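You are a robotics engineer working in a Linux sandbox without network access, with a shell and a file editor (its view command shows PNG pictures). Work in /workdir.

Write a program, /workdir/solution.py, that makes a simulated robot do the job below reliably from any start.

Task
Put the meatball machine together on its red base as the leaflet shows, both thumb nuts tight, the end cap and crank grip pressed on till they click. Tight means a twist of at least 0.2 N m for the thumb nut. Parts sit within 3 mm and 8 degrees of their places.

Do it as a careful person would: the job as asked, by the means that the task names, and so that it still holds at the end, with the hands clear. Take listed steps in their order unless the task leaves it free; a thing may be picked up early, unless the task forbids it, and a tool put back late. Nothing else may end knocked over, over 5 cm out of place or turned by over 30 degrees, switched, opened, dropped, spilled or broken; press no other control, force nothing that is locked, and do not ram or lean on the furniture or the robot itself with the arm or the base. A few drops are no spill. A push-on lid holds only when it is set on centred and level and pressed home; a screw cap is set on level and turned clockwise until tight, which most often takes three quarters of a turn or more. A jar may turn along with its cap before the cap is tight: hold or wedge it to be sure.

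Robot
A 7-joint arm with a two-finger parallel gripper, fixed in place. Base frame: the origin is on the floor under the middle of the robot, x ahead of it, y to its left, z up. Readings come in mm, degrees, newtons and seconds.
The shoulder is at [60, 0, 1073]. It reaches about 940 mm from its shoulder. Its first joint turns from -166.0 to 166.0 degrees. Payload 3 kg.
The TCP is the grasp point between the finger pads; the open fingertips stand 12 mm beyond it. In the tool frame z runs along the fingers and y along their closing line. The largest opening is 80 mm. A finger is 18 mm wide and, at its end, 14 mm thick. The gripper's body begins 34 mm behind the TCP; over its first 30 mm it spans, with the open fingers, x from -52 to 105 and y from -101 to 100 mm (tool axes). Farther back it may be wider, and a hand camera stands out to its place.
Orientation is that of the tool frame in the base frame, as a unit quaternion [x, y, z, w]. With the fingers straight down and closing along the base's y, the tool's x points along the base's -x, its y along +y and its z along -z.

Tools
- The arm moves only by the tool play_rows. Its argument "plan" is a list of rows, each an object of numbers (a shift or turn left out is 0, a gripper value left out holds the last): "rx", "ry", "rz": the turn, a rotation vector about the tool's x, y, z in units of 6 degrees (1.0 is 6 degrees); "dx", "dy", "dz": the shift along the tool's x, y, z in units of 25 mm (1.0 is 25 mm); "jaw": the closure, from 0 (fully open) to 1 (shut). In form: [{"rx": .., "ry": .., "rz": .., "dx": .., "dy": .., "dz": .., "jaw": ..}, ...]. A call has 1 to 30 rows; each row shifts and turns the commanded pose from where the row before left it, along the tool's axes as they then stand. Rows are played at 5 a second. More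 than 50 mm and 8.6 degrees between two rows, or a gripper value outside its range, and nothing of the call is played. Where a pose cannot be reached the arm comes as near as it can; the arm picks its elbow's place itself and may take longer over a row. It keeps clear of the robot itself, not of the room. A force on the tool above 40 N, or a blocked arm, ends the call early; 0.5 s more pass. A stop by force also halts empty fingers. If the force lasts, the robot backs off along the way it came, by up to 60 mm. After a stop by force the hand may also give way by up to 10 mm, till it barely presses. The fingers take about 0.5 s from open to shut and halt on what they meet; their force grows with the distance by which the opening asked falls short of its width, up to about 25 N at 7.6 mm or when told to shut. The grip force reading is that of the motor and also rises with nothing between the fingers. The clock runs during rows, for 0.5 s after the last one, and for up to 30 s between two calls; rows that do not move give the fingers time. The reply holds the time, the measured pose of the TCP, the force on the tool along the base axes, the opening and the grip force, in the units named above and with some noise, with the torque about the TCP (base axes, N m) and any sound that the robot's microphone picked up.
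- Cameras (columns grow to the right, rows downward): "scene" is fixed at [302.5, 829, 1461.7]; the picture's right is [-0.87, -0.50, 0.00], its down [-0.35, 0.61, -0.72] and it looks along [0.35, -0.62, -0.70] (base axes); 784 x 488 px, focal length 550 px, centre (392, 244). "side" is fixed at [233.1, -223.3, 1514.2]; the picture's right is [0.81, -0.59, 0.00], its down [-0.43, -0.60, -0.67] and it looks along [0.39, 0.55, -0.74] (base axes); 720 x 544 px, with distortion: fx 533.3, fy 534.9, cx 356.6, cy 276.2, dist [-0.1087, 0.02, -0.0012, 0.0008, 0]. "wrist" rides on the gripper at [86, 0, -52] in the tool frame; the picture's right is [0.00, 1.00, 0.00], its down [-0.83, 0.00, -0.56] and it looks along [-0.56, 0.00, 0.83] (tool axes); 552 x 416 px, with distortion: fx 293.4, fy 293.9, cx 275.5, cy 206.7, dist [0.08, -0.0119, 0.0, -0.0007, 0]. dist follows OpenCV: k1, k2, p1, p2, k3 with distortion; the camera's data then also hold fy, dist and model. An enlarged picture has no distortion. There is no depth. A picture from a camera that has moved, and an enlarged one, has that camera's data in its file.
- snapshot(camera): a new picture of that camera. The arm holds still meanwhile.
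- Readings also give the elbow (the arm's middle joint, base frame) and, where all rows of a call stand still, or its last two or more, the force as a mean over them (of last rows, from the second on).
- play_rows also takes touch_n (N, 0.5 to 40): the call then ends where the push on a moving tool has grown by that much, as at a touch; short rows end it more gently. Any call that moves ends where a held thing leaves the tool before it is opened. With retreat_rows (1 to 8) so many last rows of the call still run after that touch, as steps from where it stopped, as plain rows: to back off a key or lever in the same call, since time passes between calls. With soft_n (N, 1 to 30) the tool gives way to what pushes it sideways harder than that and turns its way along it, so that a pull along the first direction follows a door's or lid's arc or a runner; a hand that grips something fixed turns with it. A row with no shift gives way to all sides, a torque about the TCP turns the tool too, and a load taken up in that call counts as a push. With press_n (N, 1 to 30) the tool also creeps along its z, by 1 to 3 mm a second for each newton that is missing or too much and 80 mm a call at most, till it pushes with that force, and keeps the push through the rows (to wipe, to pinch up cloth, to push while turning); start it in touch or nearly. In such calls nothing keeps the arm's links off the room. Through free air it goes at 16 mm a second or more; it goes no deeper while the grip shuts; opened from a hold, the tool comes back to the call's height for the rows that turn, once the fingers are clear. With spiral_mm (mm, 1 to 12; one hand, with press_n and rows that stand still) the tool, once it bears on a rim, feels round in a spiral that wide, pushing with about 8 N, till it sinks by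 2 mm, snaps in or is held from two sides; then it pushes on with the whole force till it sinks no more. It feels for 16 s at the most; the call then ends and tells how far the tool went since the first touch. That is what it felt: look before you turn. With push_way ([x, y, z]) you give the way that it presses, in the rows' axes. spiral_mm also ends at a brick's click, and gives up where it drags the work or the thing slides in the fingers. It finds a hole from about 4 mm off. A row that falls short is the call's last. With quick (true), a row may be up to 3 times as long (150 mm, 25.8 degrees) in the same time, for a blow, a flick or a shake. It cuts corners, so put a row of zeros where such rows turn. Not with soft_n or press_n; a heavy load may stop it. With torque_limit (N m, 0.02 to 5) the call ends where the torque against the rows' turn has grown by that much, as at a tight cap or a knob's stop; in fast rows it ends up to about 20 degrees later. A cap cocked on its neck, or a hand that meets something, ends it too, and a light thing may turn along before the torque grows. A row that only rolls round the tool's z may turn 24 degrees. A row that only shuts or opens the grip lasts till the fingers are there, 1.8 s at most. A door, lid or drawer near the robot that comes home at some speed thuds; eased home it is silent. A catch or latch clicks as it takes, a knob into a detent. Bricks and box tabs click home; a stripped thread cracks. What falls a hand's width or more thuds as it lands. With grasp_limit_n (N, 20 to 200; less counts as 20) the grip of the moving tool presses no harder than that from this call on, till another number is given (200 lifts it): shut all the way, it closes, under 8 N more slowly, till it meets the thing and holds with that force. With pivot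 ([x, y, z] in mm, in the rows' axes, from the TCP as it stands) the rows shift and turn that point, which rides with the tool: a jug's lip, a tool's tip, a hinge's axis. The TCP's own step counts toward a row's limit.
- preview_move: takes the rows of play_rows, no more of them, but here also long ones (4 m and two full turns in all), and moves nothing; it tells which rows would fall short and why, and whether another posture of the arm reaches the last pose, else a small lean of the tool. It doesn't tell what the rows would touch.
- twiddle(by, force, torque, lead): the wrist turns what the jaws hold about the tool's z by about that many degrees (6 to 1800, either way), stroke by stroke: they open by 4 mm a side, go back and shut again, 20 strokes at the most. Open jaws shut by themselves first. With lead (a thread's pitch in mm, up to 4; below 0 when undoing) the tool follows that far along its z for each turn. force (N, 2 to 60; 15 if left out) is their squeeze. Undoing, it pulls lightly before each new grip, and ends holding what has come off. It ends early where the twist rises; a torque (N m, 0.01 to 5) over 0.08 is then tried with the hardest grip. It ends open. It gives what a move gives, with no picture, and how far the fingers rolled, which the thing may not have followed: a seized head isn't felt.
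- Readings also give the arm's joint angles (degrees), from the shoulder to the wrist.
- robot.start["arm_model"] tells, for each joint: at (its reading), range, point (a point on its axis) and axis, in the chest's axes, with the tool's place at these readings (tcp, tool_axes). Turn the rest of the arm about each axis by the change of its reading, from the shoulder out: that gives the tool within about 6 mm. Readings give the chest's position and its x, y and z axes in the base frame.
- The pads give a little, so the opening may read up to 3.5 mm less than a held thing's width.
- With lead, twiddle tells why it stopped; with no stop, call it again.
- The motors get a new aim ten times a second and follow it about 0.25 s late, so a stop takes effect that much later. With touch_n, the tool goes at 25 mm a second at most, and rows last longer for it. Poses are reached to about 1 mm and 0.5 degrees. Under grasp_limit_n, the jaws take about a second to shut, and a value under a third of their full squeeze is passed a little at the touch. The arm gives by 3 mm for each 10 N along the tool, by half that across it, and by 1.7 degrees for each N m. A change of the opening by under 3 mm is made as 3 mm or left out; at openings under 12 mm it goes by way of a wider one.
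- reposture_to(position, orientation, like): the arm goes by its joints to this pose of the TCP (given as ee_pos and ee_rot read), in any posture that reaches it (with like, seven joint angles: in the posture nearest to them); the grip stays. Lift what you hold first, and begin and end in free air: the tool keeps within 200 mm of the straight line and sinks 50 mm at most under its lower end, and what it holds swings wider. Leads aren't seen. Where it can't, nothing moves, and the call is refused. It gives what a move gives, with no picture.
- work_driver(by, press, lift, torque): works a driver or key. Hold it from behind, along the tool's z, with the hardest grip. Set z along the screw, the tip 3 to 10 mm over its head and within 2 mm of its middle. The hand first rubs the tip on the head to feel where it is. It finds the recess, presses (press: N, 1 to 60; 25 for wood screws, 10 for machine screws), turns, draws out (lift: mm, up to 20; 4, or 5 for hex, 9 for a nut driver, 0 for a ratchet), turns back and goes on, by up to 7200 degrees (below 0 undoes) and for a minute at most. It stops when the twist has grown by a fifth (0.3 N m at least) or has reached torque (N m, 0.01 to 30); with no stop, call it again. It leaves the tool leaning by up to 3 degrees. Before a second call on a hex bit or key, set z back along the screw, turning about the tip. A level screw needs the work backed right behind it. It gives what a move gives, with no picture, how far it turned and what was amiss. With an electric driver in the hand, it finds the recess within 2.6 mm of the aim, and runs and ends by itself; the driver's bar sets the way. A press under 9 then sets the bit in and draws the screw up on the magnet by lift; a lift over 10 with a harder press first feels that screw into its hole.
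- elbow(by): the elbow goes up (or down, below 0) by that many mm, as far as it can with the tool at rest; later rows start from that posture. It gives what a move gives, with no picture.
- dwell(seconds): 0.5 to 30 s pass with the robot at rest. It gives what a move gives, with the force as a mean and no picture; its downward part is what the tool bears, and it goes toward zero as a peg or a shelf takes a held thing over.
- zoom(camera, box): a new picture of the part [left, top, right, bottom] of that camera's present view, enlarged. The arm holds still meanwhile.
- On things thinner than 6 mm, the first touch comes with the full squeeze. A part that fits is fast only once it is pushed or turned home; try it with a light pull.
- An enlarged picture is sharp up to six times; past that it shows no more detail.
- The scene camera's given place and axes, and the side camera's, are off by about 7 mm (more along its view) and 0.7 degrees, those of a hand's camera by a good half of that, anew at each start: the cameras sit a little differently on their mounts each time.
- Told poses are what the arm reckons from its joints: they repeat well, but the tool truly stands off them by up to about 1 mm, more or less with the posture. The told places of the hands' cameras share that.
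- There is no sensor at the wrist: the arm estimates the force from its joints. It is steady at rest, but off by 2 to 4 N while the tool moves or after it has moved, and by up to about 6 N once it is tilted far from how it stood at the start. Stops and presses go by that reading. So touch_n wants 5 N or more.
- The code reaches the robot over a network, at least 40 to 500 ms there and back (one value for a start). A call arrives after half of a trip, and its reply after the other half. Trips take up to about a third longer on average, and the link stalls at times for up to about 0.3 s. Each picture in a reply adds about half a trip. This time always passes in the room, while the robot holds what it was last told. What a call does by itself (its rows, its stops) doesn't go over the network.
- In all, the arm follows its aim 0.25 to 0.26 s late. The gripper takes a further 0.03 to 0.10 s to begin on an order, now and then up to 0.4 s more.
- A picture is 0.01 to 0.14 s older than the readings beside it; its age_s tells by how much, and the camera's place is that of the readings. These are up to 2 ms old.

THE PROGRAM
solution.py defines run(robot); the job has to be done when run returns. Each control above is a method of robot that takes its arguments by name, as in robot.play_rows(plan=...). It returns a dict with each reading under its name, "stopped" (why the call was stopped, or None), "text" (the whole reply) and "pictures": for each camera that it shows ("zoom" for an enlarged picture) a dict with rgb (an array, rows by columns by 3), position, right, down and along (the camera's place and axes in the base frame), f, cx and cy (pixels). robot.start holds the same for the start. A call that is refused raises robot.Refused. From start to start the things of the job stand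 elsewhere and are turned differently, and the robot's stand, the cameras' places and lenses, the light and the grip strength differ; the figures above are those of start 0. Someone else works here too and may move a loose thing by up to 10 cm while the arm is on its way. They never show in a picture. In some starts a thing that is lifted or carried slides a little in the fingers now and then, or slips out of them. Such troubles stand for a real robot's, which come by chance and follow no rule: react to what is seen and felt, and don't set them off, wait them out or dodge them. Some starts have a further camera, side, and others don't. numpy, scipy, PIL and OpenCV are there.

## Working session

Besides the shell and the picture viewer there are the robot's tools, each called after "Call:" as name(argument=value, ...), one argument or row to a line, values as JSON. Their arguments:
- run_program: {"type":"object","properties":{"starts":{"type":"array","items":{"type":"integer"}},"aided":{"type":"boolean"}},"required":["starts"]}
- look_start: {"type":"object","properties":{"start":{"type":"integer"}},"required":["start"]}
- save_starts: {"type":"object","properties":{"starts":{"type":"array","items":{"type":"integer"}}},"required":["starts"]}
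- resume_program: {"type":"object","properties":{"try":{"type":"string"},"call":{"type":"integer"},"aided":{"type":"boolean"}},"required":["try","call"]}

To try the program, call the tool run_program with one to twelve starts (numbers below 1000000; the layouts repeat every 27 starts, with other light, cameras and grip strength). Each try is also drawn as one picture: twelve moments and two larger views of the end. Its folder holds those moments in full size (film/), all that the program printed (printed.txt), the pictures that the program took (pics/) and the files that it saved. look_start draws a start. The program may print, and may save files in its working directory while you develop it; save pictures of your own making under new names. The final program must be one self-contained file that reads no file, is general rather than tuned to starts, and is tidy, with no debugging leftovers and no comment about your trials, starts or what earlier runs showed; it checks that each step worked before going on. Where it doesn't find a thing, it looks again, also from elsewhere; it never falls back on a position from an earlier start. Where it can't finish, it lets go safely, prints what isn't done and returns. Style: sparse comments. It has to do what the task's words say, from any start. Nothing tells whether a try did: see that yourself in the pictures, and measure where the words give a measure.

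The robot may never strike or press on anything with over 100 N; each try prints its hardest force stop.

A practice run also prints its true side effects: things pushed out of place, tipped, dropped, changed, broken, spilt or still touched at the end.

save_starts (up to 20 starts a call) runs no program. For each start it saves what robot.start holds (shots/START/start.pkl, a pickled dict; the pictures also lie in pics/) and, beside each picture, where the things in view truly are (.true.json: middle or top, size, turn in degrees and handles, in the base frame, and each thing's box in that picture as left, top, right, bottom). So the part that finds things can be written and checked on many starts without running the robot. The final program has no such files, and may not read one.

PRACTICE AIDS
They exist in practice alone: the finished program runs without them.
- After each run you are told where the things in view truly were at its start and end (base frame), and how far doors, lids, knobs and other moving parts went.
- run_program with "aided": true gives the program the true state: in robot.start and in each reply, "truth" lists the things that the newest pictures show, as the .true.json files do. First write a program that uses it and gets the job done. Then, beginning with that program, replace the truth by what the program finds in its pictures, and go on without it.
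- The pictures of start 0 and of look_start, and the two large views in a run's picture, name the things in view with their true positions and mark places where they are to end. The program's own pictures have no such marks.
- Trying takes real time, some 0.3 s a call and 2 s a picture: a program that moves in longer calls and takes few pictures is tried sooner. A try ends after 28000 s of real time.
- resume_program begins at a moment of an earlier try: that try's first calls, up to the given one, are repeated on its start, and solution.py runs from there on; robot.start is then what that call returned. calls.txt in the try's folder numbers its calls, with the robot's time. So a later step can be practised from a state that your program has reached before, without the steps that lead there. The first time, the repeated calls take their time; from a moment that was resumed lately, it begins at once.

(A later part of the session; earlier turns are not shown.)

```bash
cd /workdir; cat dev/p8_job.py
```

```text
# ---------------------------------------------------------------- looking around

SEEN = 0.35  # the least quality with which a part counts as seen


def box_points(shape, pose, margin=0):
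    return apply(pose, list(itertools.product(*zip(shape.lo - margin, shape.hi + margin))))


class Scout:
    WIDE = (((-250, -270, 430), (-270, -50, 0)), ((-300, 20, 450), (-250, -30, 0)), ((0, 20, 470), (0, -30, 0)),
            ((300, 20, 450), (250, -30, 0)), ((250, -270, 430), (270, -50, 0)), ((0, -290, 430), (0, -40, 0)))
    CLOSE = ((-190, -100, 270), (0, -290, 220), (190, -100, 270), (0, -60, 350))
    AREA = np.array(list(itertools.product(range(-460, 461, 20), range(-280, 241, 20), [0])))
    ROUNDS = np.array(list(itertools.product((-260, 0, 260), (-150, 80), [0])) + [(-500, -50, 0), (500, -50, 0)])

    def __init__(self, arm):
        self.arm = arm

    @property
    def world(self):
        return self.arm.world

    def pictures(self, stations, points):
        """Pictures of some points from stations, each an eye and a target; all are in the board's frame."""
        board, views = self.world.board, []
        for eye, target in stations:
            way = board[:3, :3] @ np.subtract(eye, target)
            distance = np.linalg.norm(way)
            inward = unit((self.arm.kinematics.shoulder - apply(board, eye)) * (1, 1, 0))
            for lean in (0, 0.15, 0.3, 0.5):
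                q = self.arm.vantage(apply(board, target), [unit(way) + lean * inward], (distance, 0.88 * distance))
                if q is not None:
                    with contextlib.suppress(Trouble):
                        self.arm.travel(q)
                        views.append(self.arm.picture(apply(board, points), 2))
                    break
        if len(views) < 2:
            raise Trouble("the arm couldn't look around")
        return views

    def first_sight(self, pictures):
        """A rough pose of the base; if the first pictures don't show it, the arm pans from high up."""
        arm, views = self.arm, [View(p, Mount()) for p in pictures.values()]
        high = arm.raised(arm.q, 130)
        pans = [] if high is None else [high + (pan, 0, 0, 0, 0, 0, 0) for pan in (-60, -30, 30, 0)]
        while (base := find_base(views)) is None:
            if not pans:
                raise Trouble("the red base wasn't found")
            arm.repose(pans.pop())
            views += [View(arm.call('snapshot', camera=camera)['pictures'][camera], Mount()) for camera in ('wrist', 'scene')]
        return base

    def set_up(self, pictures):
        """Finds the base, the camera's true seat, the things that stand around and the parts."""
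        def landmarks(base):
            return [(BASE, base)] + [(SHAPES[kind], base @ shift(HOMES[kind])) for kind in ('carrier plate', 'bridge bar')]

        world = self.arm.world = World(self.first_sight(pictures))
        wide = self.pictures(self.WIDE, self.AREA)
        base = find_base(wide)
        base = world.base if base is None else base
        world.base = world.board = fit(landmarks(base), wide, (0.3, 0.3, 2, 6, 6, 1), play=2, fine=1) @ base
        world.clutter = np.r_[cloth_points(world.board, wide), leaflet_points(world.board, wide)]
        points = list(itertools.product((-100, 100), (-200, 65), (0, 20))) + [(x, 0, 195) for x in (-70, 70)]
        close = self.pictures([(eye, (0, -70, 20)) for eye in self.CLOSE], points)
        world.base = world.board = calibrate(landmarks(world.base), wide + close, self.arm.mount)[0]
        if support(world.machine(), close)[0] < 0.3:
            raise Trouble("the red base wasn't recognised from near by")
        world.clutter = np.r_[cloth_points(world.board, wide), leaflet_points(world.board, wide)]
        seek(world, STEPS, wide, cells_over(world.board, (-450, -270), (450, 210)))
        world.doubts += [apply(world.board, HOMES[name]) for name in world.missing() if name in HOMES]
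        self.search(STEPS)

    def sight_machine(self, views):
        """Takes up the machine's place from pictures. Returns False if they show that it isn't about there."""
        machine = self.world.machine()
        others = [(shape_of(name), self.world.poses[name]) for name in self.world.loose()]

        def fitted(spread):
            move = fit(machine, views, spread, others, play=0.2)
            return *support([(shape, move @ pose) for shape, pose in machine], views, others), move

        share, length, move = fitted((0.01, 0.01, 0.3, 1.5, 1.5, 0.5))
        if length < 300:
            return True
        if share < 0.45 and (wider := fitted((0.01, 0.01, 4, 10, 10, 0.5)))[0] > share + 0.08:
            share, _, move = wider
        if share > 0.28:
            self.world.move_machine(move)
        return share > 0.28

    def confirm_machine(self, views):
        if not self.sight_machine(views):
            self.world.doubts.append(self.world.base[:3, 3])
            raise Trouble('the machine has moved')

    def find_machine(self):
        views = self.pictures(self.WIDE, self.AREA)
        base = find_base(views)
        if base is not None:
            off = inv(self.world.base) @ base
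            self.world.move_machine(self.world.base @ shift(*off[:2, 3], 0) @ turn(EZ, wrap(heading(off), 180)) @ inv(self.world.base))
        self.confirm_machine(views)

    def look_near(self, point):
        """Checks the things around a point, and looks there for the parts that are missing."""
        world = self.world
        x, y, _ = apply(inv(world.board), point)
        stations = [((x + dx, y + dy, 380), (x, y, 0)) for dx, dy in ((-160, -40), (0, -190), (160, -40), (0, 30))]
        views = self.pictures(stations, list(itertools.product((x - 160, x + 160), (y - 160, y + 160), [0])))
        cells = cells_over(world.board, (x - 150, y - 150), (x + 150, y + 150))
        if np.linalg.norm((point - world.base[:3, 3])[:2]) < 220:
            if not self.sight_machine(views):
                self.find_machine()
            ledges = {round(STEPS[name].seat[2] + shape_of(name).hi[2]) for name in world.fitted}
            cells += [cell for z in {17, *ledges} for cell in cells_over(world.base, (-90, -60), (90, 60), (z - 8, z - 4, z))]
        for name in world.loose():
            kind, others = kind_of(name), world.things((name,))
            if support([(SHAPES[kind], world.poses[name])], views, others)[1] > 8 * SHAPES[kind].reach:
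                worth, world.poses[name] = polish(kind, world.poses[name], views, others, (4, 4, 4, 1.5, 1.5, 1))
                if worth < SEEN:
                    del world.poses[name]
        if world.missing():
            seek(world, world.missing(), views, cells)

    def search(self, names):
        """Looks at the places that are in doubt, then all over the table till these parts are found."""
        while self.world.doubts:
            self.look_near(self.world.doubts.pop())
        for point in sorted(apply(self.world.board, self.ROUNDS), key=lambda p: np.linalg.norm(p - self.arm.pose[:3, 3])):
            if set(names) & set(self.world.missing()):
                with contextlib.suppress(Trouble):
                    self.look_near(point)

    def resting(self, name, views, spread):
        """Fits a part where it lies; one that stands flat is taken to be level. Returns whether the last picture shows it."""
        kind, others, last = kind_of(name), self.world.things((name,)), self.world.poses[name]
        worth, pose = polish(kind, last, views, others, spread)
        if angle(pose[:3, 2], EZ) < 5 and kind != 'feed spindle':
            level = about(apply(pose, SHAPES[kind].middle), swing(pose[:3, 2], EZ)) @ pose
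            merit, level = polish(kind, level, views, others, (0.02, 0.02, 2, 1, 1, 1))
            pose = level if merit > worth - 0.025 else pose
        self.world.poses[name] = pose
        if quality(kind, pose, views[-1:], others) < SEEN:
            self.world.lose(name, last[:3, 3])
        return name in self.world.poses

    def inspect(self, name):
        """Measures where a part on the machine is. Returns how far it stands above its seat."""
        world, kind, left = self.world, kind_of(name), self.world.poses[name]
        views = [self.arm.picture(box_points(SHAPES[kind], world.seat(name), 35))]
        self.confirm_machine(views)
        seat, others = world.seat(name), world.things((name,))
        level = frame(swing(left[:3, 2], EZ)[:3, :3] @ left[:3, :3], seat[:3, 3])
        tried = [polish(kind, shift(z * EZ) @ level, views, others, (1.5, 1.5, 3, 0.7, 0.7, 0.7)) for z in {0, STEPS[name].proud}]
        worth, pose = polish(kind, left, views, others, (5, 5, 5, 3, 3, 3))
        worth, world.poses[name] = max(tried + [(worth - 0.07, pose)], key=lambda t: t[0])
        if worth < 0.3:
            world.lose(name, seat[:3, 3])
            raise Trouble(f"the {kind} isn't seen in its place")
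        return world.poses[name][2, 3] - seat[2, 3]


# ---------------------------------------------------------------- the job

class Job:
    ATTEMPTS = 14
    ROLL = (-195, 105)  # the stretch of the last joint that a stroke on a nut may use

    def __init__(self, robot):
        self.pictures = robot.start['pictures']
        self.arm = Arm(robot)
        self.scout = Scout(self.arm)
        self.shut_in = {}

    @property
    def world(self):
        return self.arm.world

    @property
    def planner(self):
        return Planner(self.world, self.arm.kinematics)

    def take(self, plan):
        """Takes a part up. Returns False if a close look shows it elsewhere than the plan has it."""
        arm, world, name = self.arm, self.world, plan.name
        planned = world.poses[name]
        hold = inv(planned) @ plan.pick.tool
        arm.jaws(plan.pick.opening)
        arm.travel(plan.pick.posture, -plan.pick.tool[:3, 2])
        views = []
        for back, spread in ((APPROACH, (5, 5, 5, 3, 3, 2)), (28, (3, 3, 3, 1, 1, 1))):
            arm.creep(world.poses[name] @ hold @ shift(0, 0, -back), clear=True)
            views.append(arm.picture(box_points(shape_of(name), world.poses[name], 8)))
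            if not self.scout.resting(name, views, spread) or np.any(np.greater(gap(world.poses[name] @ hold, plan.pick.tool), (5, 10))):
                arm.back_out()
                return False
        tool = world.poses[name] @ hold
        arm.creep(tool @ shift(0, 0, -24), clear=True)
        arm.settle(tool @ shift(0, 0, -24))
        try:
            self.grasp(plan, tool)
        except Trouble:
            world.mishaps.append(tool)
            world.doubts += [planned[:3, 3]] * (name in world.poses)
            raise
        self.check_hold(10)
        return True

    def grasp(self, plan, tool):
        arm, name = self.arm, plan.name
        if arm.creep(tool, speed=15) and gap(arm.pose, tool)[0] > 2:
            raise Trouble(f'the fingers met something at the {kind_of(name)}')
        arm.jaws(0)
        if not max(EMPTY, plan.grip.width - (6 if plan.grip.cost < 5 else 30)) < arm.width < plan.grip.width + 3:
            raise Trouble(f"the fingers didn't get the {kind_of(name)}")
        pose, start = self.world.poses.pop(name), arm.pose
        arm.held = name, inv(tool) @ pose
        if arm.creep(shift(plan.lift) @ start, touch=15):
            arm.creep(start, speed=15)
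            arm.held, self.world.poses[name] = None, pose
            raise Trouble(f"the {kind_of(name)} doesn't come free")
        arm.exit = arm.pose[:3, 3], EZ

    def check_hold(self, margin, also=()):
        """Measures how the part sits in the fingers, as it may have slid or swung. Returns the picture."""
        (name, hold), tool = self.arm.held, self.arm.pose
        kind, others = kind_of(name), self.world.things()
        view = self.arm.picture(np.array([*box_points(SHAPES[kind], tool @ hold, margin), *also]))
        axes = tool @ shift(0, 0, 3)

        def fitted(start, spread):
            pose = fit([(SHAPES[kind], start)], [view], spread, others, axes, play=0.1) @ start
            return quality(kind, pose, [view], others), pose

        best = fitted(tool @ hold, (1, 3, 1, 1, 0.4, 1))
        for swung in (0, 12, -12, 25, -25, 45, -45, 70, -70):
            if best[0] < 0.45 or not swung:
                other = fitted(axes @ turn(EY, swung) @ inv(axes) @ tool @ hold, (3, 8, 3, 5, 1, 5))
                best = other if other[0] > best[0] + 0.04 else best
        if best[0] < 0.25:
            raise Trouble(f"the {kind} isn't seen in the fingers")
        self.arm.held = name, inv(tool) @ best[1]
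        view.blockers.append((SHAPES[kind], best[1]))
        return view

    def stand_for(self, goal, final):
        """Where the hand has to be to set the part down as it is held, and the way up from there."""
        name, hold = self.arm.held
        turns = likenesses(kind_of(name))
        site, grip = self.planner.target(name, goal, final), Grip(0, inv(hold), self.arm.width + 1.5)
        return site.stand(grip, turns[:1]) or site.stand(grip, turns)

    def bring(self, goal, final):
        """Carries the held part to above a goal. Returns how it will sit there, and the opening that lets it go."""
        stand = self.stand_for(goal, final)
        if not stand:
            raise Trouble(f"the {kind_of(self.arm.held[0])} can't be set down as it is held")
        goal = stand.tool @ self.arm.held[1]
        self.arm.travel(stand.posture)
        return goal, stand.opening

    def let_go(self, opening):
        arm = self.arm
        self.world.poses[arm.held[0]], arm.held = arm.carried, None
        arm.jaws(opening)
        arm.back_out(8)

    def lay_down(self, goal):
        arm, name = self.arm, self.arm.held[0]
        goal, opening = self.bring(goal, False)
        with contextlib.suppress(Trouble):
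            self.check_hold(10)
        tool = goal @ inv(arm.held[1])
        if np.any(np.greater(gap(tool, shift(-60 * EZ) @ arm.pose), (15, 12))):
            raise Trouble(f'the {kind_of(name)} has swung in the fingers')
        if not arm.creep(shift(8 * EZ) @ tool):
            arm.creep(shift(-2 * EZ) @ tool, speed=10)
        self.let_go(opening)
        self.scout.resting(name, [arm.picture(box_points(shape_of(name), self.world.poses[name], 25))], (5, 5, 8, 4, 4, 1))

    def gates(self, name, goal, views):
        """The poses in which a part passes into each of its mates, from where the pictures show them."""
        world, gates = self.world, []
        before = world.base
        self.scout.confirm_machine(views)
        for mate, height in STEPS[name].gates.items():
            point = np.array([*STEPS[name].seat[:2], height])
            if mate == 'base':
                point = apply(world.base, point)
            else:
                pose, others = world.poses[mate], world.things((mate,))
                spread = (2, 3, 4, 0.8, 0.8, 1) if mate == 'crank' else (0.5, 0.5, 0.3, 0.8, 0.8, 0.2)
                pose = world.poses[mate] = fit([(shape_of(mate), pose)], views, spread, others, pose, play=0.1) @ pose
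                point = apply(pose, point - STEPS[mate].seat)
            gates.append(frame((world.base @ inv(before) @ goal)[:3, :3], point))
        return gates

    def line_up(self, name, goal):
        """Hovers with the held part just over its mate, till pictures show it to be in line."""
        arm, shape = self.arm, shape_of(name)
        views = [self.check_hold(6, box_points(shape, goal, 30))]
        for _ in range(4):
            gates = self.gates(name, goal, views[-2:])
            goal, hover = gates[0], shift(7 * EZ) @ gates[0] @ inv(arm.held[1])
            distance, twist = gap(arm.pose, hover)
            if distance < 1.4 and twist < 1 and len(views) > 1:
                break
            if twist > 15:
                raise Trouble(f'the {kind_of(name)} has swung in the fingers')
            if distance > 12:
                arm.creep(frame(hover[:3, :3], (*hover[:2, 3], max(arm.pose[2, 3], hover[2, 3]))), clear=True)
            arm.creep(hover, clear=True)
            arm.settle(hover)
            views.append(self.check_hold(6, box_points(shape, shift(-25 * EZ) @ gates[0], 15)))
        return gates

    def lower(self, name, gates):
        """Lowers the held part through its gates. Returns the pose in which it should come to rest."""
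        arm, step = self.arm, STEPS[name]
        heights = list(step.gates.values())
        seat = shift((step.seat[2] + step.proud - heights[-1]) * EZ) @ gates[-1]
        path = [(shift(-4 * EZ) @ gates[0], 10)]
        if len(gates) > 1:
            path += [(shift((heights[1] - heights[0] + 3) * EZ) @ gates[0], 15), (shift(EZ) @ gates[1], 8)]
        if path[-1][0][2, 3] > seat[2, 3] + 12:
            path.append((shift(6 * EZ) @ seat, 20))
        path = [(pose, speed) for pose, speed in path if pose[2, 3] > seat[2, 3]] + [(shift(-2.5 * EZ) @ seat, 10)]
        for pose, speed in path:
            if arm.creep(pose @ inv(arm.held[1]), speed=speed):
                break
        return seat

    def ease_in(self, name):
        """Presses the held part down lightly, and twists it about its axis."""
        arm = self.arm
        down = (-arm.pose[2, :3]).tolist()
        if kind_of(name) == 'thumb nut':
            arm.roll(min(0, self.ROLL[1] - 200 - arm.q[6]))
            arm.roll(192, press_n=6)
        else:
            twist = 0 if kind_of(name) in REVERSIBLE[1:] else 6
            goals = [about(arm.carried[:3, 3], turn(EZ, k * twist)) @ arm.aim for k in (0, 1, -1, 1, -1, 0)]
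            arm.line(*goals, degrees=3, press_n=8, push_way=down)

    def put_in(self, goal):
        arm, name = self.arm, self.arm.held[0]
        goal, opening = self.bring(goal, True)
        arm.heard = ''
        for _ in range(2):
            gates = self.line_up(name, goal)
            seat = self.lower(name, gates)
            if arm.carried[2, 3] > seat[2, 3] + 1.2:
                self.ease_in(name)
            if arm.carried[2, 3] < seat[2, 3] + 2:
                self.let_go(opening)
                self.scout.inspect(name)
                return
            goal = frame(arm.carried[:3, :3] if kind_of(name) in ROUND else goal[:3, :3], goal[:3, 3])
            goal = about(goal[:3, 3], swing(goal[:3, 2], EZ)) @ goal
            arm.creep(shift((gates[0][2, 3] + 12 - arm.carried[2, 3]) * EZ) @ arm.pose, touch=15, clear=True)
        raise Trouble(f"the {kind_of(name)} didn't go in")

    def come_over(self, name, height, width, opening):
        """Brings the empty hand over a part on the machine. Returns the tool's pose at a height on the part's axis."""
        arm, world = self.arm, self.world
        level = frame(world.base[:3, :3], world.poses[name][:3, 3])
        site = Site(world, arm.kinematics, name, level, 40 * EZ, False)
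        stand = site.stand(Grip(0, shift(0, 0, height) @ DOWN, width), likenesses(kind_of(name)))
        if not stand:
            raise Trouble(f"the hand can't get over the {kind_of(name)}")
        arm.jaws(opening)
        arm.travel(stand.posture)
        self.scout.inspect(name)
        return frame(stand.tool[:3, :3], apply(world.poses[name], (0, 0, height)))

    def square_up(self):
        """Turns the spindle till the flats of its square face along the base."""
        arm, world, name = self.arm, self.world, 'feed spindle'
        tool = self.come_over(name, 116, 10, 24)
        for _ in range(4):
            arm.creep(shift(22 * EZ) @ tool, clear=True)
            views, others = [arm.picture(box_points(SQUARE, world.poses[name], 6))], world.things((name,))
            starts = [world.poses[name] @ turn(EZ, yaw) for yaw in range(-45, 45, 10)]
            tried = [fit([(SQUARE, pose)], views, (0.3, 0.3, 5, 1, 1, 0.5), others, play=0.1, fine=0.15) @ pose for pose in starts]
            world.poses[name] = max(tried, key=lambda pose: support([(SQUARE, pose)], views, others, 0.3)[0])
            off = wrap(heading(inv(world.base) @ world.poses[name]), 90)
            if abs(off) < 2:
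                break
            tool = frame(tool[:3, :3], apply(world.poses[name], (0, 0, 116)))
            tool = tool @ turn(EZ, wrap(heading(inv(tool) @ world.poses[name]), 90))
            arm.line(shift(22 * EZ) @ tool)
            arm.creep(tool, speed=15, clear=True)
            arm.jaws(0)
            arm.roll(off, 8)
            arm.jaws(24)
            tool = tool @ turn(EZ, off)
        arm.back_out()

    def tighten(self, name):
        """Screws a nut down in strokes, till three in a row end at the torque asked for."""
        arm, (back, front) = self.arm, self.ROLL
        tool = self.come_over(name, 15.5, 25, 34)
        arm.settle(shift(40 * EZ) @ tool)
        arm.creep(tool, speed=15, clear=True)
        left, stops = self.world.poses[name][2, 3] - self.world.seat(name)[2, 3], 0
        for _ in range(16):
            arm.roll(back - arm.q[6])
            arm.jaws(0)
            if not 21 < arm.width < 28:
                raise Trouble("the fingers didn't get the thumb nut")
            start = arm.q[6]
            stops = stops + 1 if arm.roll(front - start, torque_limit=0.25) else 0
            if stops == 3:
                arm.roll(min(35, front - arm.q[6]), 5)
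                break
            sunk = min(left, (arm.q[6] - start) / 360)
            left -= sunk
            arm.jaws(34)
            arm.line(shift(-sunk * EZ) @ arm.aim)
        arm.jaws(34)
        arm.back_out()

    def press_home(self, name):
        """Presses a part on with the shut fingertips, harder and harder till it clicks."""
        arm = self.arm
        tool = self.come_over(name, shape_of(name).hi[2] + 15, 0, 0)
        arm.creep(tool, clear=True)
        arm.creep(shift(-8 * EZ) @ tool, speed=10)
        for force in (12, 20, 30):
            if 'click' not in arm.heard:
                arm.play([{'dz': 0.0}] * 10, press_n=force)
        if 'click' not in arm.heard:
            arm.line(shift(-20 * EZ) @ arm.aim, step=2)
        arm.back_out()

    def finish(self, name):
        """Makes a part fast that has been set on, and notes it as fitted."""
        if STEPS[name].proud:
            (self.tighten if kind_of(name) == 'thumb nut' else self.press_home)(name)
            if self.scout.inspect(name) > 2:
                raise Trouble(f"the {kind_of(name)} isn't home")
        self.world.fitted.append(name)

    def advance(self, name):
        """Makes one move toward having a part in its place."""
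        self.scout.search([name])
        if name not in self.world.poses:
            raise Trouble(f"the {kind_of(name)} wasn't found")
        if self.world.is_set_on(name):
            self.finish(name)
            return
        planner, plan = self.planner, None
        self.shut_in.pop(name, None)
        for other in set(self.shut_in) & set(self.world.poses):
            source = planner.source(other)
            plan = planner.hardship(source) < self.shut_in[other] - 2 and planner.lay_aside(source)
            if plan:
                del self.shut_in[other]
                break
        plan = plan or planner.next_move(name)
        if not plan:
            self.world.doubts.append(self.world.poses[name][:3, 3])
            raise Trouble(f'no way was found to take the {kind_of(name)}')
        if plan.final and name == 'crank' and self.world.height(self.world.poses[name][:3, 3]) < 100:
            self.square_up()
        if self.take(plan):
            (self.put_in if plan.final else self.lay_down)(plan.goal)

    def recover(self):
        """Gets the hand back into free air, and empty."""
        arm = self.arm
        arm.call('dwell', seconds=0.5)
        arm.aim = arm.pose
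        if not arm.held and arm.reading['grasp_force'] > 3:
            arm.jaws(arm.width + 10)
        arm.back_out(25)
        if arm.held:
            with contextlib.suppress(Trouble):
                self.check_hold(15)
        if arm.held:
            poses = itertools.islice(self.planner.resting_poses(arm.held[0], arm.carried), 40)
            goal = next((pose for pose in poses if self.stand_for(pose, False)), None)
            if goal is None:
                raise Trouble(f'there is no place to lay the {kind_of(arm.held[0])} down')
            self.lay_down(goal)

    def assemble(self):
        for name in STEPS:
            troubled = False
            for _ in range(self.ATTEMPTS):
                if name in self.world.fitted:
                    break
                try:
                    if troubled:
                        self.recover()
                    troubled = False
                    self.advance(name)
                except Trouble as trouble:
                    print(f'{name}: {trouble}')
                    troubled = True
            if name not in self.world.fitted:
                raise Trouble(f"the {kind_of(name)} couldn't be fitted")

    def withdraw(self):
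        """Lets go of whatever is held, and takes the hand up and away."""
        arm = self.arm
        with contextlib.suppress(Trouble):
            self.recover()
        with contextlib.suppress(Trouble):
            q = arm.raised(arm.q, 100)
            if q is not None and not arm.held:
                arm.travel(q)

    def run(self):
        try:
            self.scout.set_up(self.pictures)
            self.shut_in = self.planner.shut_in()
            self.assemble()
        except Trouble as trouble:
            print(f'Stopped: {trouble}.')
        self.withdraw()
        left = [name for name in STEPS if not self.world or name not in self.world.fitted]
        print(f"Not fitted: {', '.join(left)}." if left else 'The machine is put together.')


def run(robot):
    Job(robot).run()
```

```bash
cd /workdir; cat dev/p3_view.py dev/p4a_base.py dev/p4b_fit.py dev/p4c_search.py
```

```text
# ---------------------------------------------------------------- fitting shapes to pictures

class Mount:
    """How a camera really sits, relative to its told pose."""

    def __init__(self):
        self.fix = np.eye(4)


class View:
    def __init__(self, picture, mount):
        self.mount = mount
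        axes = np.array([picture['right'], picture['down'], picture['along']], float).T
        self.told = frame(Rotation.from_matrix(axes).as_matrix(), picture['position'])
        self.focal = np.array([picture['f'], picture.get('fy', picture['f'])], float)
        self.centre = np.array([picture['cx'], picture['cy']], float)
        self.rgb = np.ascontiguousarray(picture['rgb'][..., :3])
        if 'dist' in picture:
            matrix = np.array([[self.focal[0], 0, self.centre[0]], [0, self.focal[1], self.centre[1]], [0, 0, 1]])
            self.rgb = cv2.undistort(self.rgb, matrix, np.array(picture['dist'], float))
        self.size = np.array(self.rgb.shape[1::-1])
        self.blockers = []
        image = np.log(cv2.GaussianBlur(self.rgb.astype(np.float32), (0, 0), 0.8) + 25)
        self.slopes = [cv2.Sobel(image, -1, 1 - k, k, ksize=3) / 8 for k in (0, 1)]
        self.grain = max(0.002, float(np.percentile(np.linalg.norm(self.slopes[0], axis=2), 40)))

    @property
    def pose(self):
        return self.told @ self.mount.fix

    def project(self, points):
        q = apply(inv(self.pose), points)
        return q[..., :2] / np.maximum(q[..., 2:], 1) * self.focal + self.centre, q[..., 2]

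    def inside(self, uv, margin=2):
        return np.all((uv > margin) & (uv < self.size - 1 - margin), -1)

    def ray(self, uv):
        xy = (np.asarray(uv, float) - self.centre) / self.focal
        return np.concatenate([xy, np.ones_like(xy[..., :1])], -1) @ self.pose[:3, :3].T

    def onto(self, uv, height):
        rays = self.ray(uv)
        return self.pose[:3, 3] + rays * ((height - self.pose[2, 3]) / rays[..., 2:])

    def masked(self):
        """Which pixels the fingers cover."""
        mask = np.zeros(self.rgb.shape[:2], np.uint8)
        for shape, pose in self.blockers:
            for solid in shape.solids:
                uv = self.project(apply(pose, list(itertools.product(*zip(solid.lo, solid.hi)))))[0]
                cv2.fillConvexPoly(mask, cv2.convexHull(np.round(uv).astype(np.int32)), 1)
        return cv2.dilate(mask, np.ones((9, 9), np.uint8))

    def outline(self, shape, pose, step, blockers=()):
        """The visible edge points of a shape: in space, in the picture, and their normals there."""
        eye = self.pose[:3, 3]
        own_eye = apply(inv(pose), eye)
        points, tangents = shape.edges(own_eye, step)
        uv, depth = self.project(apply(pose, points))
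        keep = np.flatnonzero(self.inside(uv) & (depth > 10))
        keep = keep[~shape.hides(points[keep], own_eye)]
        points, tangents, uv = apply(pose, points[keep]), tangents[keep] @ pose[:3, :3].T, uv[keep]
        keep = np.linalg.norm(np.cross(tangents, unit(points - eye)), axis=1) > 0.3
        for other, where in (*blockers, *self.blockers):
            keep[keep] = ~other.hides(apply(inv(where), points[keep]), apply(inv(where), eye))
        points, uv = points[keep], uv[keep]
        along = unit(self.project(points + 0.1 * tangents[keep])[0] - uv)
        return points, uv, along[:, ::-1] * (1, -1)

    def contrast(self, uv, normals, offsets):
        """How sharply the picture changes across each edge, at some offsets along its normal."""
        at = (uv[:, None] + normals[:, None] * offsets[:, None]).astype(np.float32)
        gx, gy = (cv2.remap(s, at, None, cv2.INTER_LINEAR) for s in self.slopes)
        nx, ny = normals[:, 0, None, None], normals[:, 1, None, None]
        across = np.linalg.norm(gx * nx + gy * ny, axis=2)
        return np.maximum(across - np.linalg.norm(gx * ny - gy * nx, axis=2), 0)

    def match(self, uv, normals, reach):
        """For each edge point the offsets in pixels to the clearest edges near it, and their clearness."""
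        stride = max(1.0, reach / 30)
        offsets = np.arange(-math.ceil(reach / stride) - 1, math.ceil(reach / stride) + 2) * stride
        g = self.contrast(uv, normals, offsets)
        left, mid, right = g[:, :-2], g[:, 1:-1], g[:, 2:]
        clear = self.clearness(mid) * (mid >= left) * (mid > right)
        pick = np.arange(len(uv))[:, None], np.argsort(-clear, 1)[:, :4]
        nudge = 0.5 * (left[pick] - right[pick]) / np.minimum(left[pick] - 2 * mid[pick] + right[pick], -1e-9)
        return offsets[1:-1][pick[1]] + stride * np.clip(nudge, -0.5, 0.5), clear[pick]

    def clearness(self, contrast):
        return np.clip((contrast - 1.5 * self.grain) / (contrast + 3 * self.grain + 0.01), 0, 1)

    def evidence(self, items, reach, blockers=()):
        """Rows of: an edge point, the way in which it is measured, its length, and four misses in mm with their clearness."""
        rows = [np.zeros((0, 15))]
        for k, (shape, pose) in enumerate(items):
            step = float(np.clip(round(shape.reach / 14), 1, 3))
            points, uv, normals = self.outline(shape, pose, step, (*items[:k], *items[k + 1:], *blockers))
            if len(points):
                q = apply(inv(self.pose), points)
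                scale = self.focal[0] / q[:, 2:]
                offsets, clear = self.match(uv, normals, max(2.0, reach * np.median(scale)))
                ways = np.c_[normals, -np.sum(normals * q[:, :2], 1) / q[:, 2]] @ self.pose[:3, :3].T
                rows.append(np.c_[points, ways, np.full(len(q), step), offsets / scale, clear])
        return np.concatenate(rows)


def tints(rgb):
    """How red, how brassy and how blue each pixel is."""
    r, g, b = np.moveaxis(np.log(rgb.astype(np.float32) + 6), -1, 0)
    return r - np.maximum(g, b), np.minimum(r, g) - b, b - r


def find_base(views):
    """A rough pose of the red base, from where the pictures show it and the blue board around it."""
    cell = 5
    x, y = np.meshgrid(np.arange(-700, 1300, cell), np.arange(-1200, 1200, cell))
    grid = np.dstack([x, y, np.full(x.shape, BOARD_HEIGHT + 8)])
    red, blue = np.zeros((2, *x.shape), np.float32)
    for view in views:
        uv, depth = view.project(grid)
        redness, _, blueness = tints(cv2.remap(view.rgb, uv.astype(np.float32), None, cv2.INTER_LINEAR))
        seen = view.inside(uv) & (depth > 50)
        red += seen * (redness > 0.5)
        blue += seen * (blueness > 0.33)
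    red, blue = np.sqrt(red), np.sqrt(blue)
    patch = np.dstack(np.meshgrid(*[np.arange(-430, 431, cell)] * 2, [0]))
    best = (0, None)
    for yaw in range(0, 360, 3):
        pose = turn(EZ, yaw)
        p = apply(inv(pose), patch)
        plinth, board = (np.all((p > s.lo)[..., :2] & (p < s.hi)[..., :2], -1).astype(np.float32) for s in (BASE, BOARD))
        score = (np.maximum(cv2.filter2D(red - blue, -1, plinth / plinth.sum()), 0)
                 * cv2.filter2D(blue, -1, board / board.sum()) * (grid @ pose[:3, 1] > 0))
        at = np.unravel_index(score.argmax(), score.shape)
        if score[at] > best[0]:
            best = score[at], shift(x[at], y[at], BOARD_HEIGHT) @ pose
    return best[1] if best[0] > 0.2 else None


def agreement(rows, moved, slack):
    """How well each edge point agrees with each of its matches, once it has moved so far along its way."""
    return rows[:, 11:15] / (1 + ((rows[:, 7:11] - moved[..., None]) / slack) ** 2) ** 2


def descend(rows, jac, prior, state, step, slacks):
    """Robust least squares for a step in the state, with the matches chosen anew in each round."""
    for slack in slacks:
        agree = agreement(rows, jac @ step, slack)
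        pick = np.arange(len(rows)), agree.argmax(1)
        weight = agree[pick] * rows[:, 6] / (0.3 + 2 * slack ** 2)
        step = np.linalg.solve(np.diag(prior) + jac.T @ (jac * weight[:, None]),
                               jac.T @ (weight * rows[:, 7:11][pick]) - prior * state)
    return step


def sweep(rows, ways, spread, slack):
    """The shift within twice the spread with which most edges agree."""
    keep = slice(None, None, len(rows) // 500 + 1)
    counts = np.minimum(2 * np.array(spread) // slack, 7).astype(int)
    shifts = np.array(list(itertools.product(*(np.arange(-n, n + 1) * 2 * s / max(n, 1) for n, s in zip(counts, spread)))))
    score = agreement(rows[keep].astype(np.float32), (shifts @ ways[keep].T).astype(np.float32), slack).max(2) @ rows[keep, 6]
    return shifts[np.argmax(score * (1 - 0.02 * np.sum((shifts / spread) ** 2, 1)))]


def fit(items, views, spread, blockers=(), axes=None, play=0.5, fine=0.35):
    """The move that lays the edges of some shapes, as one body, on those in the pictures.

    spread is the expected error, in degrees about and mm along the axes; each view may be off by play mm."""
    axes = items[0][1] @ shift(items[0][0].middle) if axes is None else axes
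    prior = 1 / np.r_[np.radians(spread[:3]), spread[3:], [play] * (3 * len(views))] ** 2
    state, move = np.zeros(len(prior)), np.eye(4)
    coarse = max(1.0, 0.35 * max(spread[3:]))
    passes = ((2.5 * max(1.5, *spread[3:]), coarse, 0.7 * coarse), (2.5 * coarse, coarse, 1.5 * fine), (5 * fine, 2 * fine, fine))
    for number, (reach, first, last) in enumerate(passes):
        found = [view.evidence([(shape, shift(off) @ move @ pose) for shape, pose in items], reach, blockers)
                 for view, off in zip(views, state[6:].reshape(-1, 3))]
        rows = np.concatenate(found)
        if len(rows) < 5:
            break
        ways, owner = rows[:, 3:6], np.repeat(np.eye(len(views)), [len(f) for f in found], 0)
        jac = np.c_[np.cross(rows[:, :3] - apply(move, axes[:3, 3]), ways) @ axes[:3, :3], ways @ axes[:3, :3],
                    (owner[:, :, None] * ways[:, None]).reshape(len(rows), -1)]
        step = np.zeros(len(prior))
        if number == 0:
            step[3:6] = sweep(rows, jac[:, 3:6], spread[3:], coarse)
        state += descend(rows, jac, prior, state, step, np.geomspace(first, last, 8))
        move = axes @ shift(state[3:6]) @ spin(state[:3]) @ inv(axes)
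    return move


def calibrate(items, views, mount):
    """Fits the poses of some shapes together with the camera's seat on the hand."""
    poses = [pose for _, pose in items]
    first_view = 6 + 6 * len(items)
    prior = 1 / np.r_[[0.01] * 3, [5] * 3, ([0.1] * 3 + [30] * 3) * len(items), [0.35] * (3 * len(views))] ** 2
    state = np.zeros(len(prior))
    for number, slack in enumerate((2, 1, 0.6, 0.4)):
        found, jacs = [], []
        for i, view in enumerate(views):
            off = shift(state[first_view + 3 * i:][:3])
            placed = [(shape, off @ pose) for (shape, _), pose in zip(items, poses)]
            move = np.eye(4)
            if number == 0:
                axes = frame(view.pose[:3, :3], poses[0][:3, 3])
                move = fit(placed, [view], (0.5, 0.5, 1, 5, 5, 2), axes=axes, fine=0.6)
            for k, (shape, pose) in enumerate(placed):
                rows = view.evidence([(shape, move @ pose)], 2.5 * slack, placed[:k] + placed[k + 1:])
                points, ways = rows[:, :3], rows[:, 3:6]
                if number == 0:
                    rows[:, 11:15] = agreement(rows, np.zeros(1), 0.7)
                    rows[:, 7:11] += np.sum(ways * (points - apply(inv(move), points)), 1, keepdims=True)
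                seen, jac = ways @ view.pose[:3, :3], np.zeros((len(rows), len(prior)))
                jac[:, :6] = -np.c_[np.cross(apply(inv(view.pose), points), seen), seen]
                jac[:, 6 + 6 * k:12 + 6 * k] = np.c_[np.cross(points - pose[:3, 3], ways), ways]
                jac[:, first_view + 3 * i:first_view + 3 * i + 3] = ways
                found.append(rows)
                jacs.append(jac)
        step = descend(np.concatenate(found), np.concatenate(jacs), prior, state, 0 * state,
                       np.geomspace(10 if number == 0 else slack, 0.6 * slack, 8))
        state += step
        mount.fix = mount.fix @ shift(step[3:6]) @ spin(step[:3])
        poses = [shift(d[3:]) @ about(pose[:3, 3], spin(d[:3])) @ pose
                 for pose, d in zip(poses, step[6:first_view].reshape(-1, 6))]
    return poses


def support(items, views, blockers=(), slack=1.0):
    """How much of some shapes' outline the pictures show: as a share, and the length in view in mm."""
    shown = length = 0
    for view in views:
        rows = view.evidence(items, 2 * slack, blockers)
        if len(rows) > 3:
            step = descend(rows, rows[:, 3:6], np.full(3, 4.0), np.zeros(3), np.zeros(3), [slack] * 3)
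            shown += agreement(rows, rows[:, 3:6] @ step, slack).max(1) @ rows[:, 6]
            length += rows[:, 6].sum()
    return shown / max(length, 1), length


# ---------------------------------------------------------------- finding loose parts

def has_colour(rgb, colour):
    red, brass, blue = tints(rgb)
    if colour == 'red':
        return red > 0.6
    if colour == 'brass':
        return (brass > 0.25) & (red < 0.6)
    plain = (red < 0.3) & (brass < 0.3) & (blue < 0.3)
    return plain & (rgb.max(-1) < 95) if colour == 'black' else plain


def colour_share(shape, pose, views, colour, blockers):
    shares = [np.ones(1, bool)]
    for view in views:
        eye, points = view.pose[:3, 3], shape.skin()[::len(shape.skin()) // 120 + 1]
        points = points[np.sum(shape.normals(points) * unit(apply(inv(pose), eye) - points), 1) > 0.4]
        points = apply(pose, points)
        for other, where in ((shape, pose), *blockers, *view.blockers):
            points = points[~other.hides(apply(inv(where), points), apply(inv(where), eye))]
        uv = view.project(points)[0]
        u, v = np.round(uv[view.inside(uv)]).astype(int).T
        shares.append(has_colour(view.rgb[v, u], colour))
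    return np.concatenate(shares).mean()


def quality(kind, pose, views, blockers):
    """How well the pictures bear out that a part is there; about 0.6 when it is, under 0.35 when it isn't."""
    shape = SHAPES[kind]
    share, length = support([(shape, pose)], views, blockers)
    tint = colour_share(shape, pose, views, COLOURS.get(kind, 'plain'), blockers)
    return share * min(1, tint / (0.15 if kind == 'barrel' else 0.4)) * length / (length + 0.3 * shape.reach)


def polish(kind, pose, views, blockers, spread=(8, 8, 8, 2, 2, 2), twins=False):
    """Fits a part, and with twins also the poses that look much like it. Returns the quality and the pose."""
    shape = SHAPES[kind]

    def fitted(start):
        pose = fit([(shape, start)], views, spread, blockers) @ start
        return quality(kind, pose, views, blockers), pose

    best = fitted(pose)
    if twins and best[0] > 0.25:
        turns = [turn(EX, 180)] * (kind not in REVERSIBLE) + [turn(axis, 12) for axis in (EX, EY, -EX, -EY)]
        turns += [turn(EZ, roll) for roll in {'feed spindle': range(45, 360, 45), 'die plate': (30, 60)}.get(kind, ())]
        for twin in turns:
            other = fitted(best[1] @ about(shape.middle, twin))
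            best = other if other[0] > best[0] + 0.005 else best
    return best


class Chart:
    """A view's edges by direction, blurred, and without those of the things that are known."""
    BINS, GRID, PAD = 12, 1.5, 90

    def __init__(self, view, distance):
        self.view = view
        self.scale = min(1, distance / view.focal[0] / self.GRID)
        gx, gy = view.slopes
        a, b = np.sum(gx * gx - gy * gy, 2), np.sum(2 * gx * gy, 2)
        power = np.hypot(a, b) + 1e-12
        clear = view.clearness(np.sqrt(power)) / power ** 2
        spread = cv2.getStructuringElement(cv2.MORPH_ELLIPSE, (2 * round(0.7 / self.scale) + 1,) * 2)
        maps = []
        for double in np.arange(self.BINS) * 2 * np.pi / self.BINS:
            along = np.maximum(a * math.cos(double) + b * math.sin(double), 0) ** 2 * clear
            small = cv2.resize(cv2.dilate(along, spread), None, fx=self.scale, fy=self.scale, interpolation=cv2.INTER_AREA)
            maps.append(cv2.GaussianBlur(small, (0, 0), 0.7))
        maps = np.array(maps)
        maps = np.maximum(maps - 0.7 * cv2.GaussianBlur(maps.mean(0), (0, 0), 4), 0)
        self.maps = np.pad((maps * 255).astype(np.uint8), ((0, 0), (self.PAD,) * 2, (self.PAD,) * 2))
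        self.open = np.pad(1 - cv2.resize(view.masked(), maps.shape[:0:-1], interpolation=cv2.INTER_NEAREST), self.PAD)
        self.maps *= self.open
        self.coloured = self.maps

    def favour(self, colour):
        """Weighs the edges by whether that colour lies next to them."""
        mask = has_colour(self.view.rgb, colour).astype(np.float32)
        if colour == 'plain':
            mask += 0.5 * (tints(self.view.rgb)[2] >= 0.3)
        mask = cv2.resize(mask, None, fx=self.scale, fy=self.scale, interpolation=cv2.INTER_AREA)
        self.coloured = (self.maps * np.pad(cv2.dilate(mask, np.ones((5, 5), np.uint8)), self.PAD)).astype(np.uint8)

    def pixels(self, points):
        return (self.view.project(points)[0] + 0.5) * self.scale - 0.5 + self.PAD

    def bins(self, along):
        return np.round(np.arctan2(along[..., 0], -along[..., 1]) / np.pi * self.BINS).astype(int) % self.BINS

    def cover(self, shape, pose, image):
        points = apply(pose, shape.skin())
        points = points[self.view.project(points)[1] > 10]
        if len(points):
            size = 2 * math.ceil(1.5 * self.scale * self.view.focal[0] / self.view.project(points)[1].min()) + 1
            u, v = np.clip(np.round(self.pixels(points)).astype(int), 0, np.array(image.shape[::-1]) - 1).T
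            mask = np.zeros_like(image)
            mask[v, u] = 1
            image[cv2.dilate(mask, np.ones((size, size), np.uint8)) > 0] = 0

    def explain(self, shape, pose, solid=True):
        """Takes a thing's edges out, and dims what else its picture covers."""
        if solid:
            bare = np.ones_like(self.open)
            self.cover(shape, pose, bare)
            self.maps[:, bare == 0] = self.maps[:, bare == 0] * 0.6
        _, uv, normals = self.view.outline(shape, pose, 1.5)
        for (u, v), k in zip(np.round(uv * self.scale).astype(int) + self.PAD, self.bins(normals[:, ::-1] * (1, -1))):
            self.maps[np.arange(k - 2, k + 3) % self.BINS, v - 2:v + 3, u - 2:u + 3] = 0

    def holds(self, point, margin):
        uv = np.round(self.pixels(point)).astype(int)
        return self.view.inside(self.view.project(point)[0], margin / self.scale) and self.open[uv[1], uv[0]]

    def patch(self, places):
        uv = np.round(self.pixels(places)).astype(int)
        return uv, uv.min(0), np.ptp(uv, axis=0) + 1

    def busy(self, places):
        _, (u, v), (w, h) = self.patch(places)
        return np.count_nonzero(self.coloured[:, v:v + h, u:u + w].max(0) > 90)

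    def scores(self, shape, rests, places):
        """For each way of resting and each place, how much of the shape's outline is there."""
        middle = places.mean(0)
        eyes = unit(self.view.pose[:3, 3] - middle) @ rests[:, :3, :3]
        sketch = np.array([shape.sketch(eye) for eye in eyes]) @ rests[:, None, :3, :3].transpose(0, 1, 3, 2)
        points = sketch[:, 0] + rests[:, None, :3, 3] + middle
        at = self.pixels(points)
        bins = self.bins(self.pixels(points + 0.1 * sketch[:, 1]) - at)
        uv, corner, size = self.patch(places)
        windows = np.lib.stride_tricks.sliding_window_view(self.coloured, size[::-1], (1, 2))
        at = np.clip(np.round(at - self.pixels(middle) + corner).astype(int), 0, np.array(windows.shape[2:0:-1]) - 1)
        sums = np.array([windows[k, p[:, 1], p[:, 0]].sum(0, dtype=np.uint16).ravel() for k, p in zip(bins, at)])
        return sums[:, (uv - corner) @ (1, size[0])] * np.float32(1 / 255 / at.shape[1])


@functools.cache
def rests_of(kind, usual):
    """Ways in which a part may lie, as poses with its middle over the origin and its lowest point at zero."""
    shape, (tilts, rolls) = SHAPES[kind], RESTS[kind][not usual]
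    rests = []
    for tilt, roll in itertools.product(tilts, rolls):
        if tilt == 0 and roll and kind not in FLAT:
            continue
        count = shape.reach * (math.sin(math.radians(tilt)) if kind in ROUND else 1)
        for yaw in np.linspace(0, 360, max(1, round(count)), endpoint=False):
            pose = turn(EZ, yaw) @ turn(EY, tilt) @ turn(EX if kind in FLAT else EZ, roll) @ shift(-shape.middle)
            rests.append(shift(0, 0, -apply(pose, shape.skin())[:, 2].min()) @ pose)
    return np.array(rests)


def candidates(kind, rests, charts, cells, count):
    """The likeliest poses of a part in some cells, each given as the places in it."""
    found = []
    for chart in charts:
        chart.favour(COLOURS.get(kind, 'plain'))
    for places in cells:
        middle = places.mean(0)
        seeing = sorted((c for c in charts if c.holds(middle, 5)), key=lambda c: np.linalg.norm(c.view.pose[:3, 3] - middle))[:4]
        if sum(c.busy(places) > 15 for c in seeing) < max(2, len(seeing) - 1):
            continue
        for stance in np.unique(np.round(rests[:, 2, 2])):
            some = rests[np.round(rests[:, 2, 2]) == stance]
            score = sum(c.scores(SHAPES[kind], some, places) for c in seeing) / (len(seeing) + 0.3)
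            rest, place = np.unravel_index(score.argmax(), score.shape)
            found.append((score[rest, place], shift(places[place]) @ some[rest]))
    return sorted(found, key=lambda f: -f[0])[:count]


def seek(world, names, views, cells):
    """Looks for parts, the plainest to see first, and enters those that are found in the world."""
    middle = np.mean([c[0] for c in cells], 0)
    charts = [Chart(v, min(np.linalg.norm(v.pose[:3, 3] - middle), 1.2 * (v.pose[2, 3] - middle[2]))) for v in views]
    for chart in charts:
        chart.explain(BOARD, world.board, False)
        for shape, pose in world.things():
            chart.explain(shape, pose, shape is not HOLDERS)
    for usual, count, enough in ((True, 5, 0.45), (False, 8, 0.4), (False, 16, 0.33)):
        for name in sorted(names, key=lambda n: list(RESTS).index(kind_of(n))):
            if name in world.poses:
                continue
            kind, things = kind_of(name), world.things()
            rests = rests_of(kind, True) if usual else np.concatenate([rests_of(kind, True), rests_of(kind, False)])
            starts = [pose for _, pose in candidates(kind, rests, charts, cells, count)]
            starts += [world.board @ shift(HOMES[kind]) @ turn(EZ, roll) for roll in RESTS[kind][0][1] if kind in HOMES]
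            if world.fitted and name == list(STEPS)[len(world.fitted)]:
                starts.append(shift(STEPS[name].proud * EZ) @ world.seat(name))
            tried = [polish(kind, pose, views, things) for pose in starts]
            tried = [t for t in tried if world.has_room_for(SHAPES[kind], t[1])]
            if tried:
                worth, pose = polish(kind, max(tried, key=lambda t: t[0])[1], views, things, twins=True)
                if worth > enough and world.has_room_for(SHAPES[kind], pose):
                    upturned = kind in REVERSIBLE and pose[2, 2] < -0.2
                    world.poses[name] = pose @ about(SHAPES[kind].middle, turn(EX, 180 * upturned))
                    for chart in charts:
                        chart.explain(SHAPES[kind], pose, True)


def cells_over(ground, lo, hi, heights=range(-10, 15, 4), size=60):
    block = np.array(list(itertools.product(*[np.arange(0, size, 2.5)] * 2, heights)))
    return [apply(ground, block + (x, y, 0)) for x in np.arange(lo[0], hi[0], size) for y in np.arange(lo[1], hi[1], size)]
```

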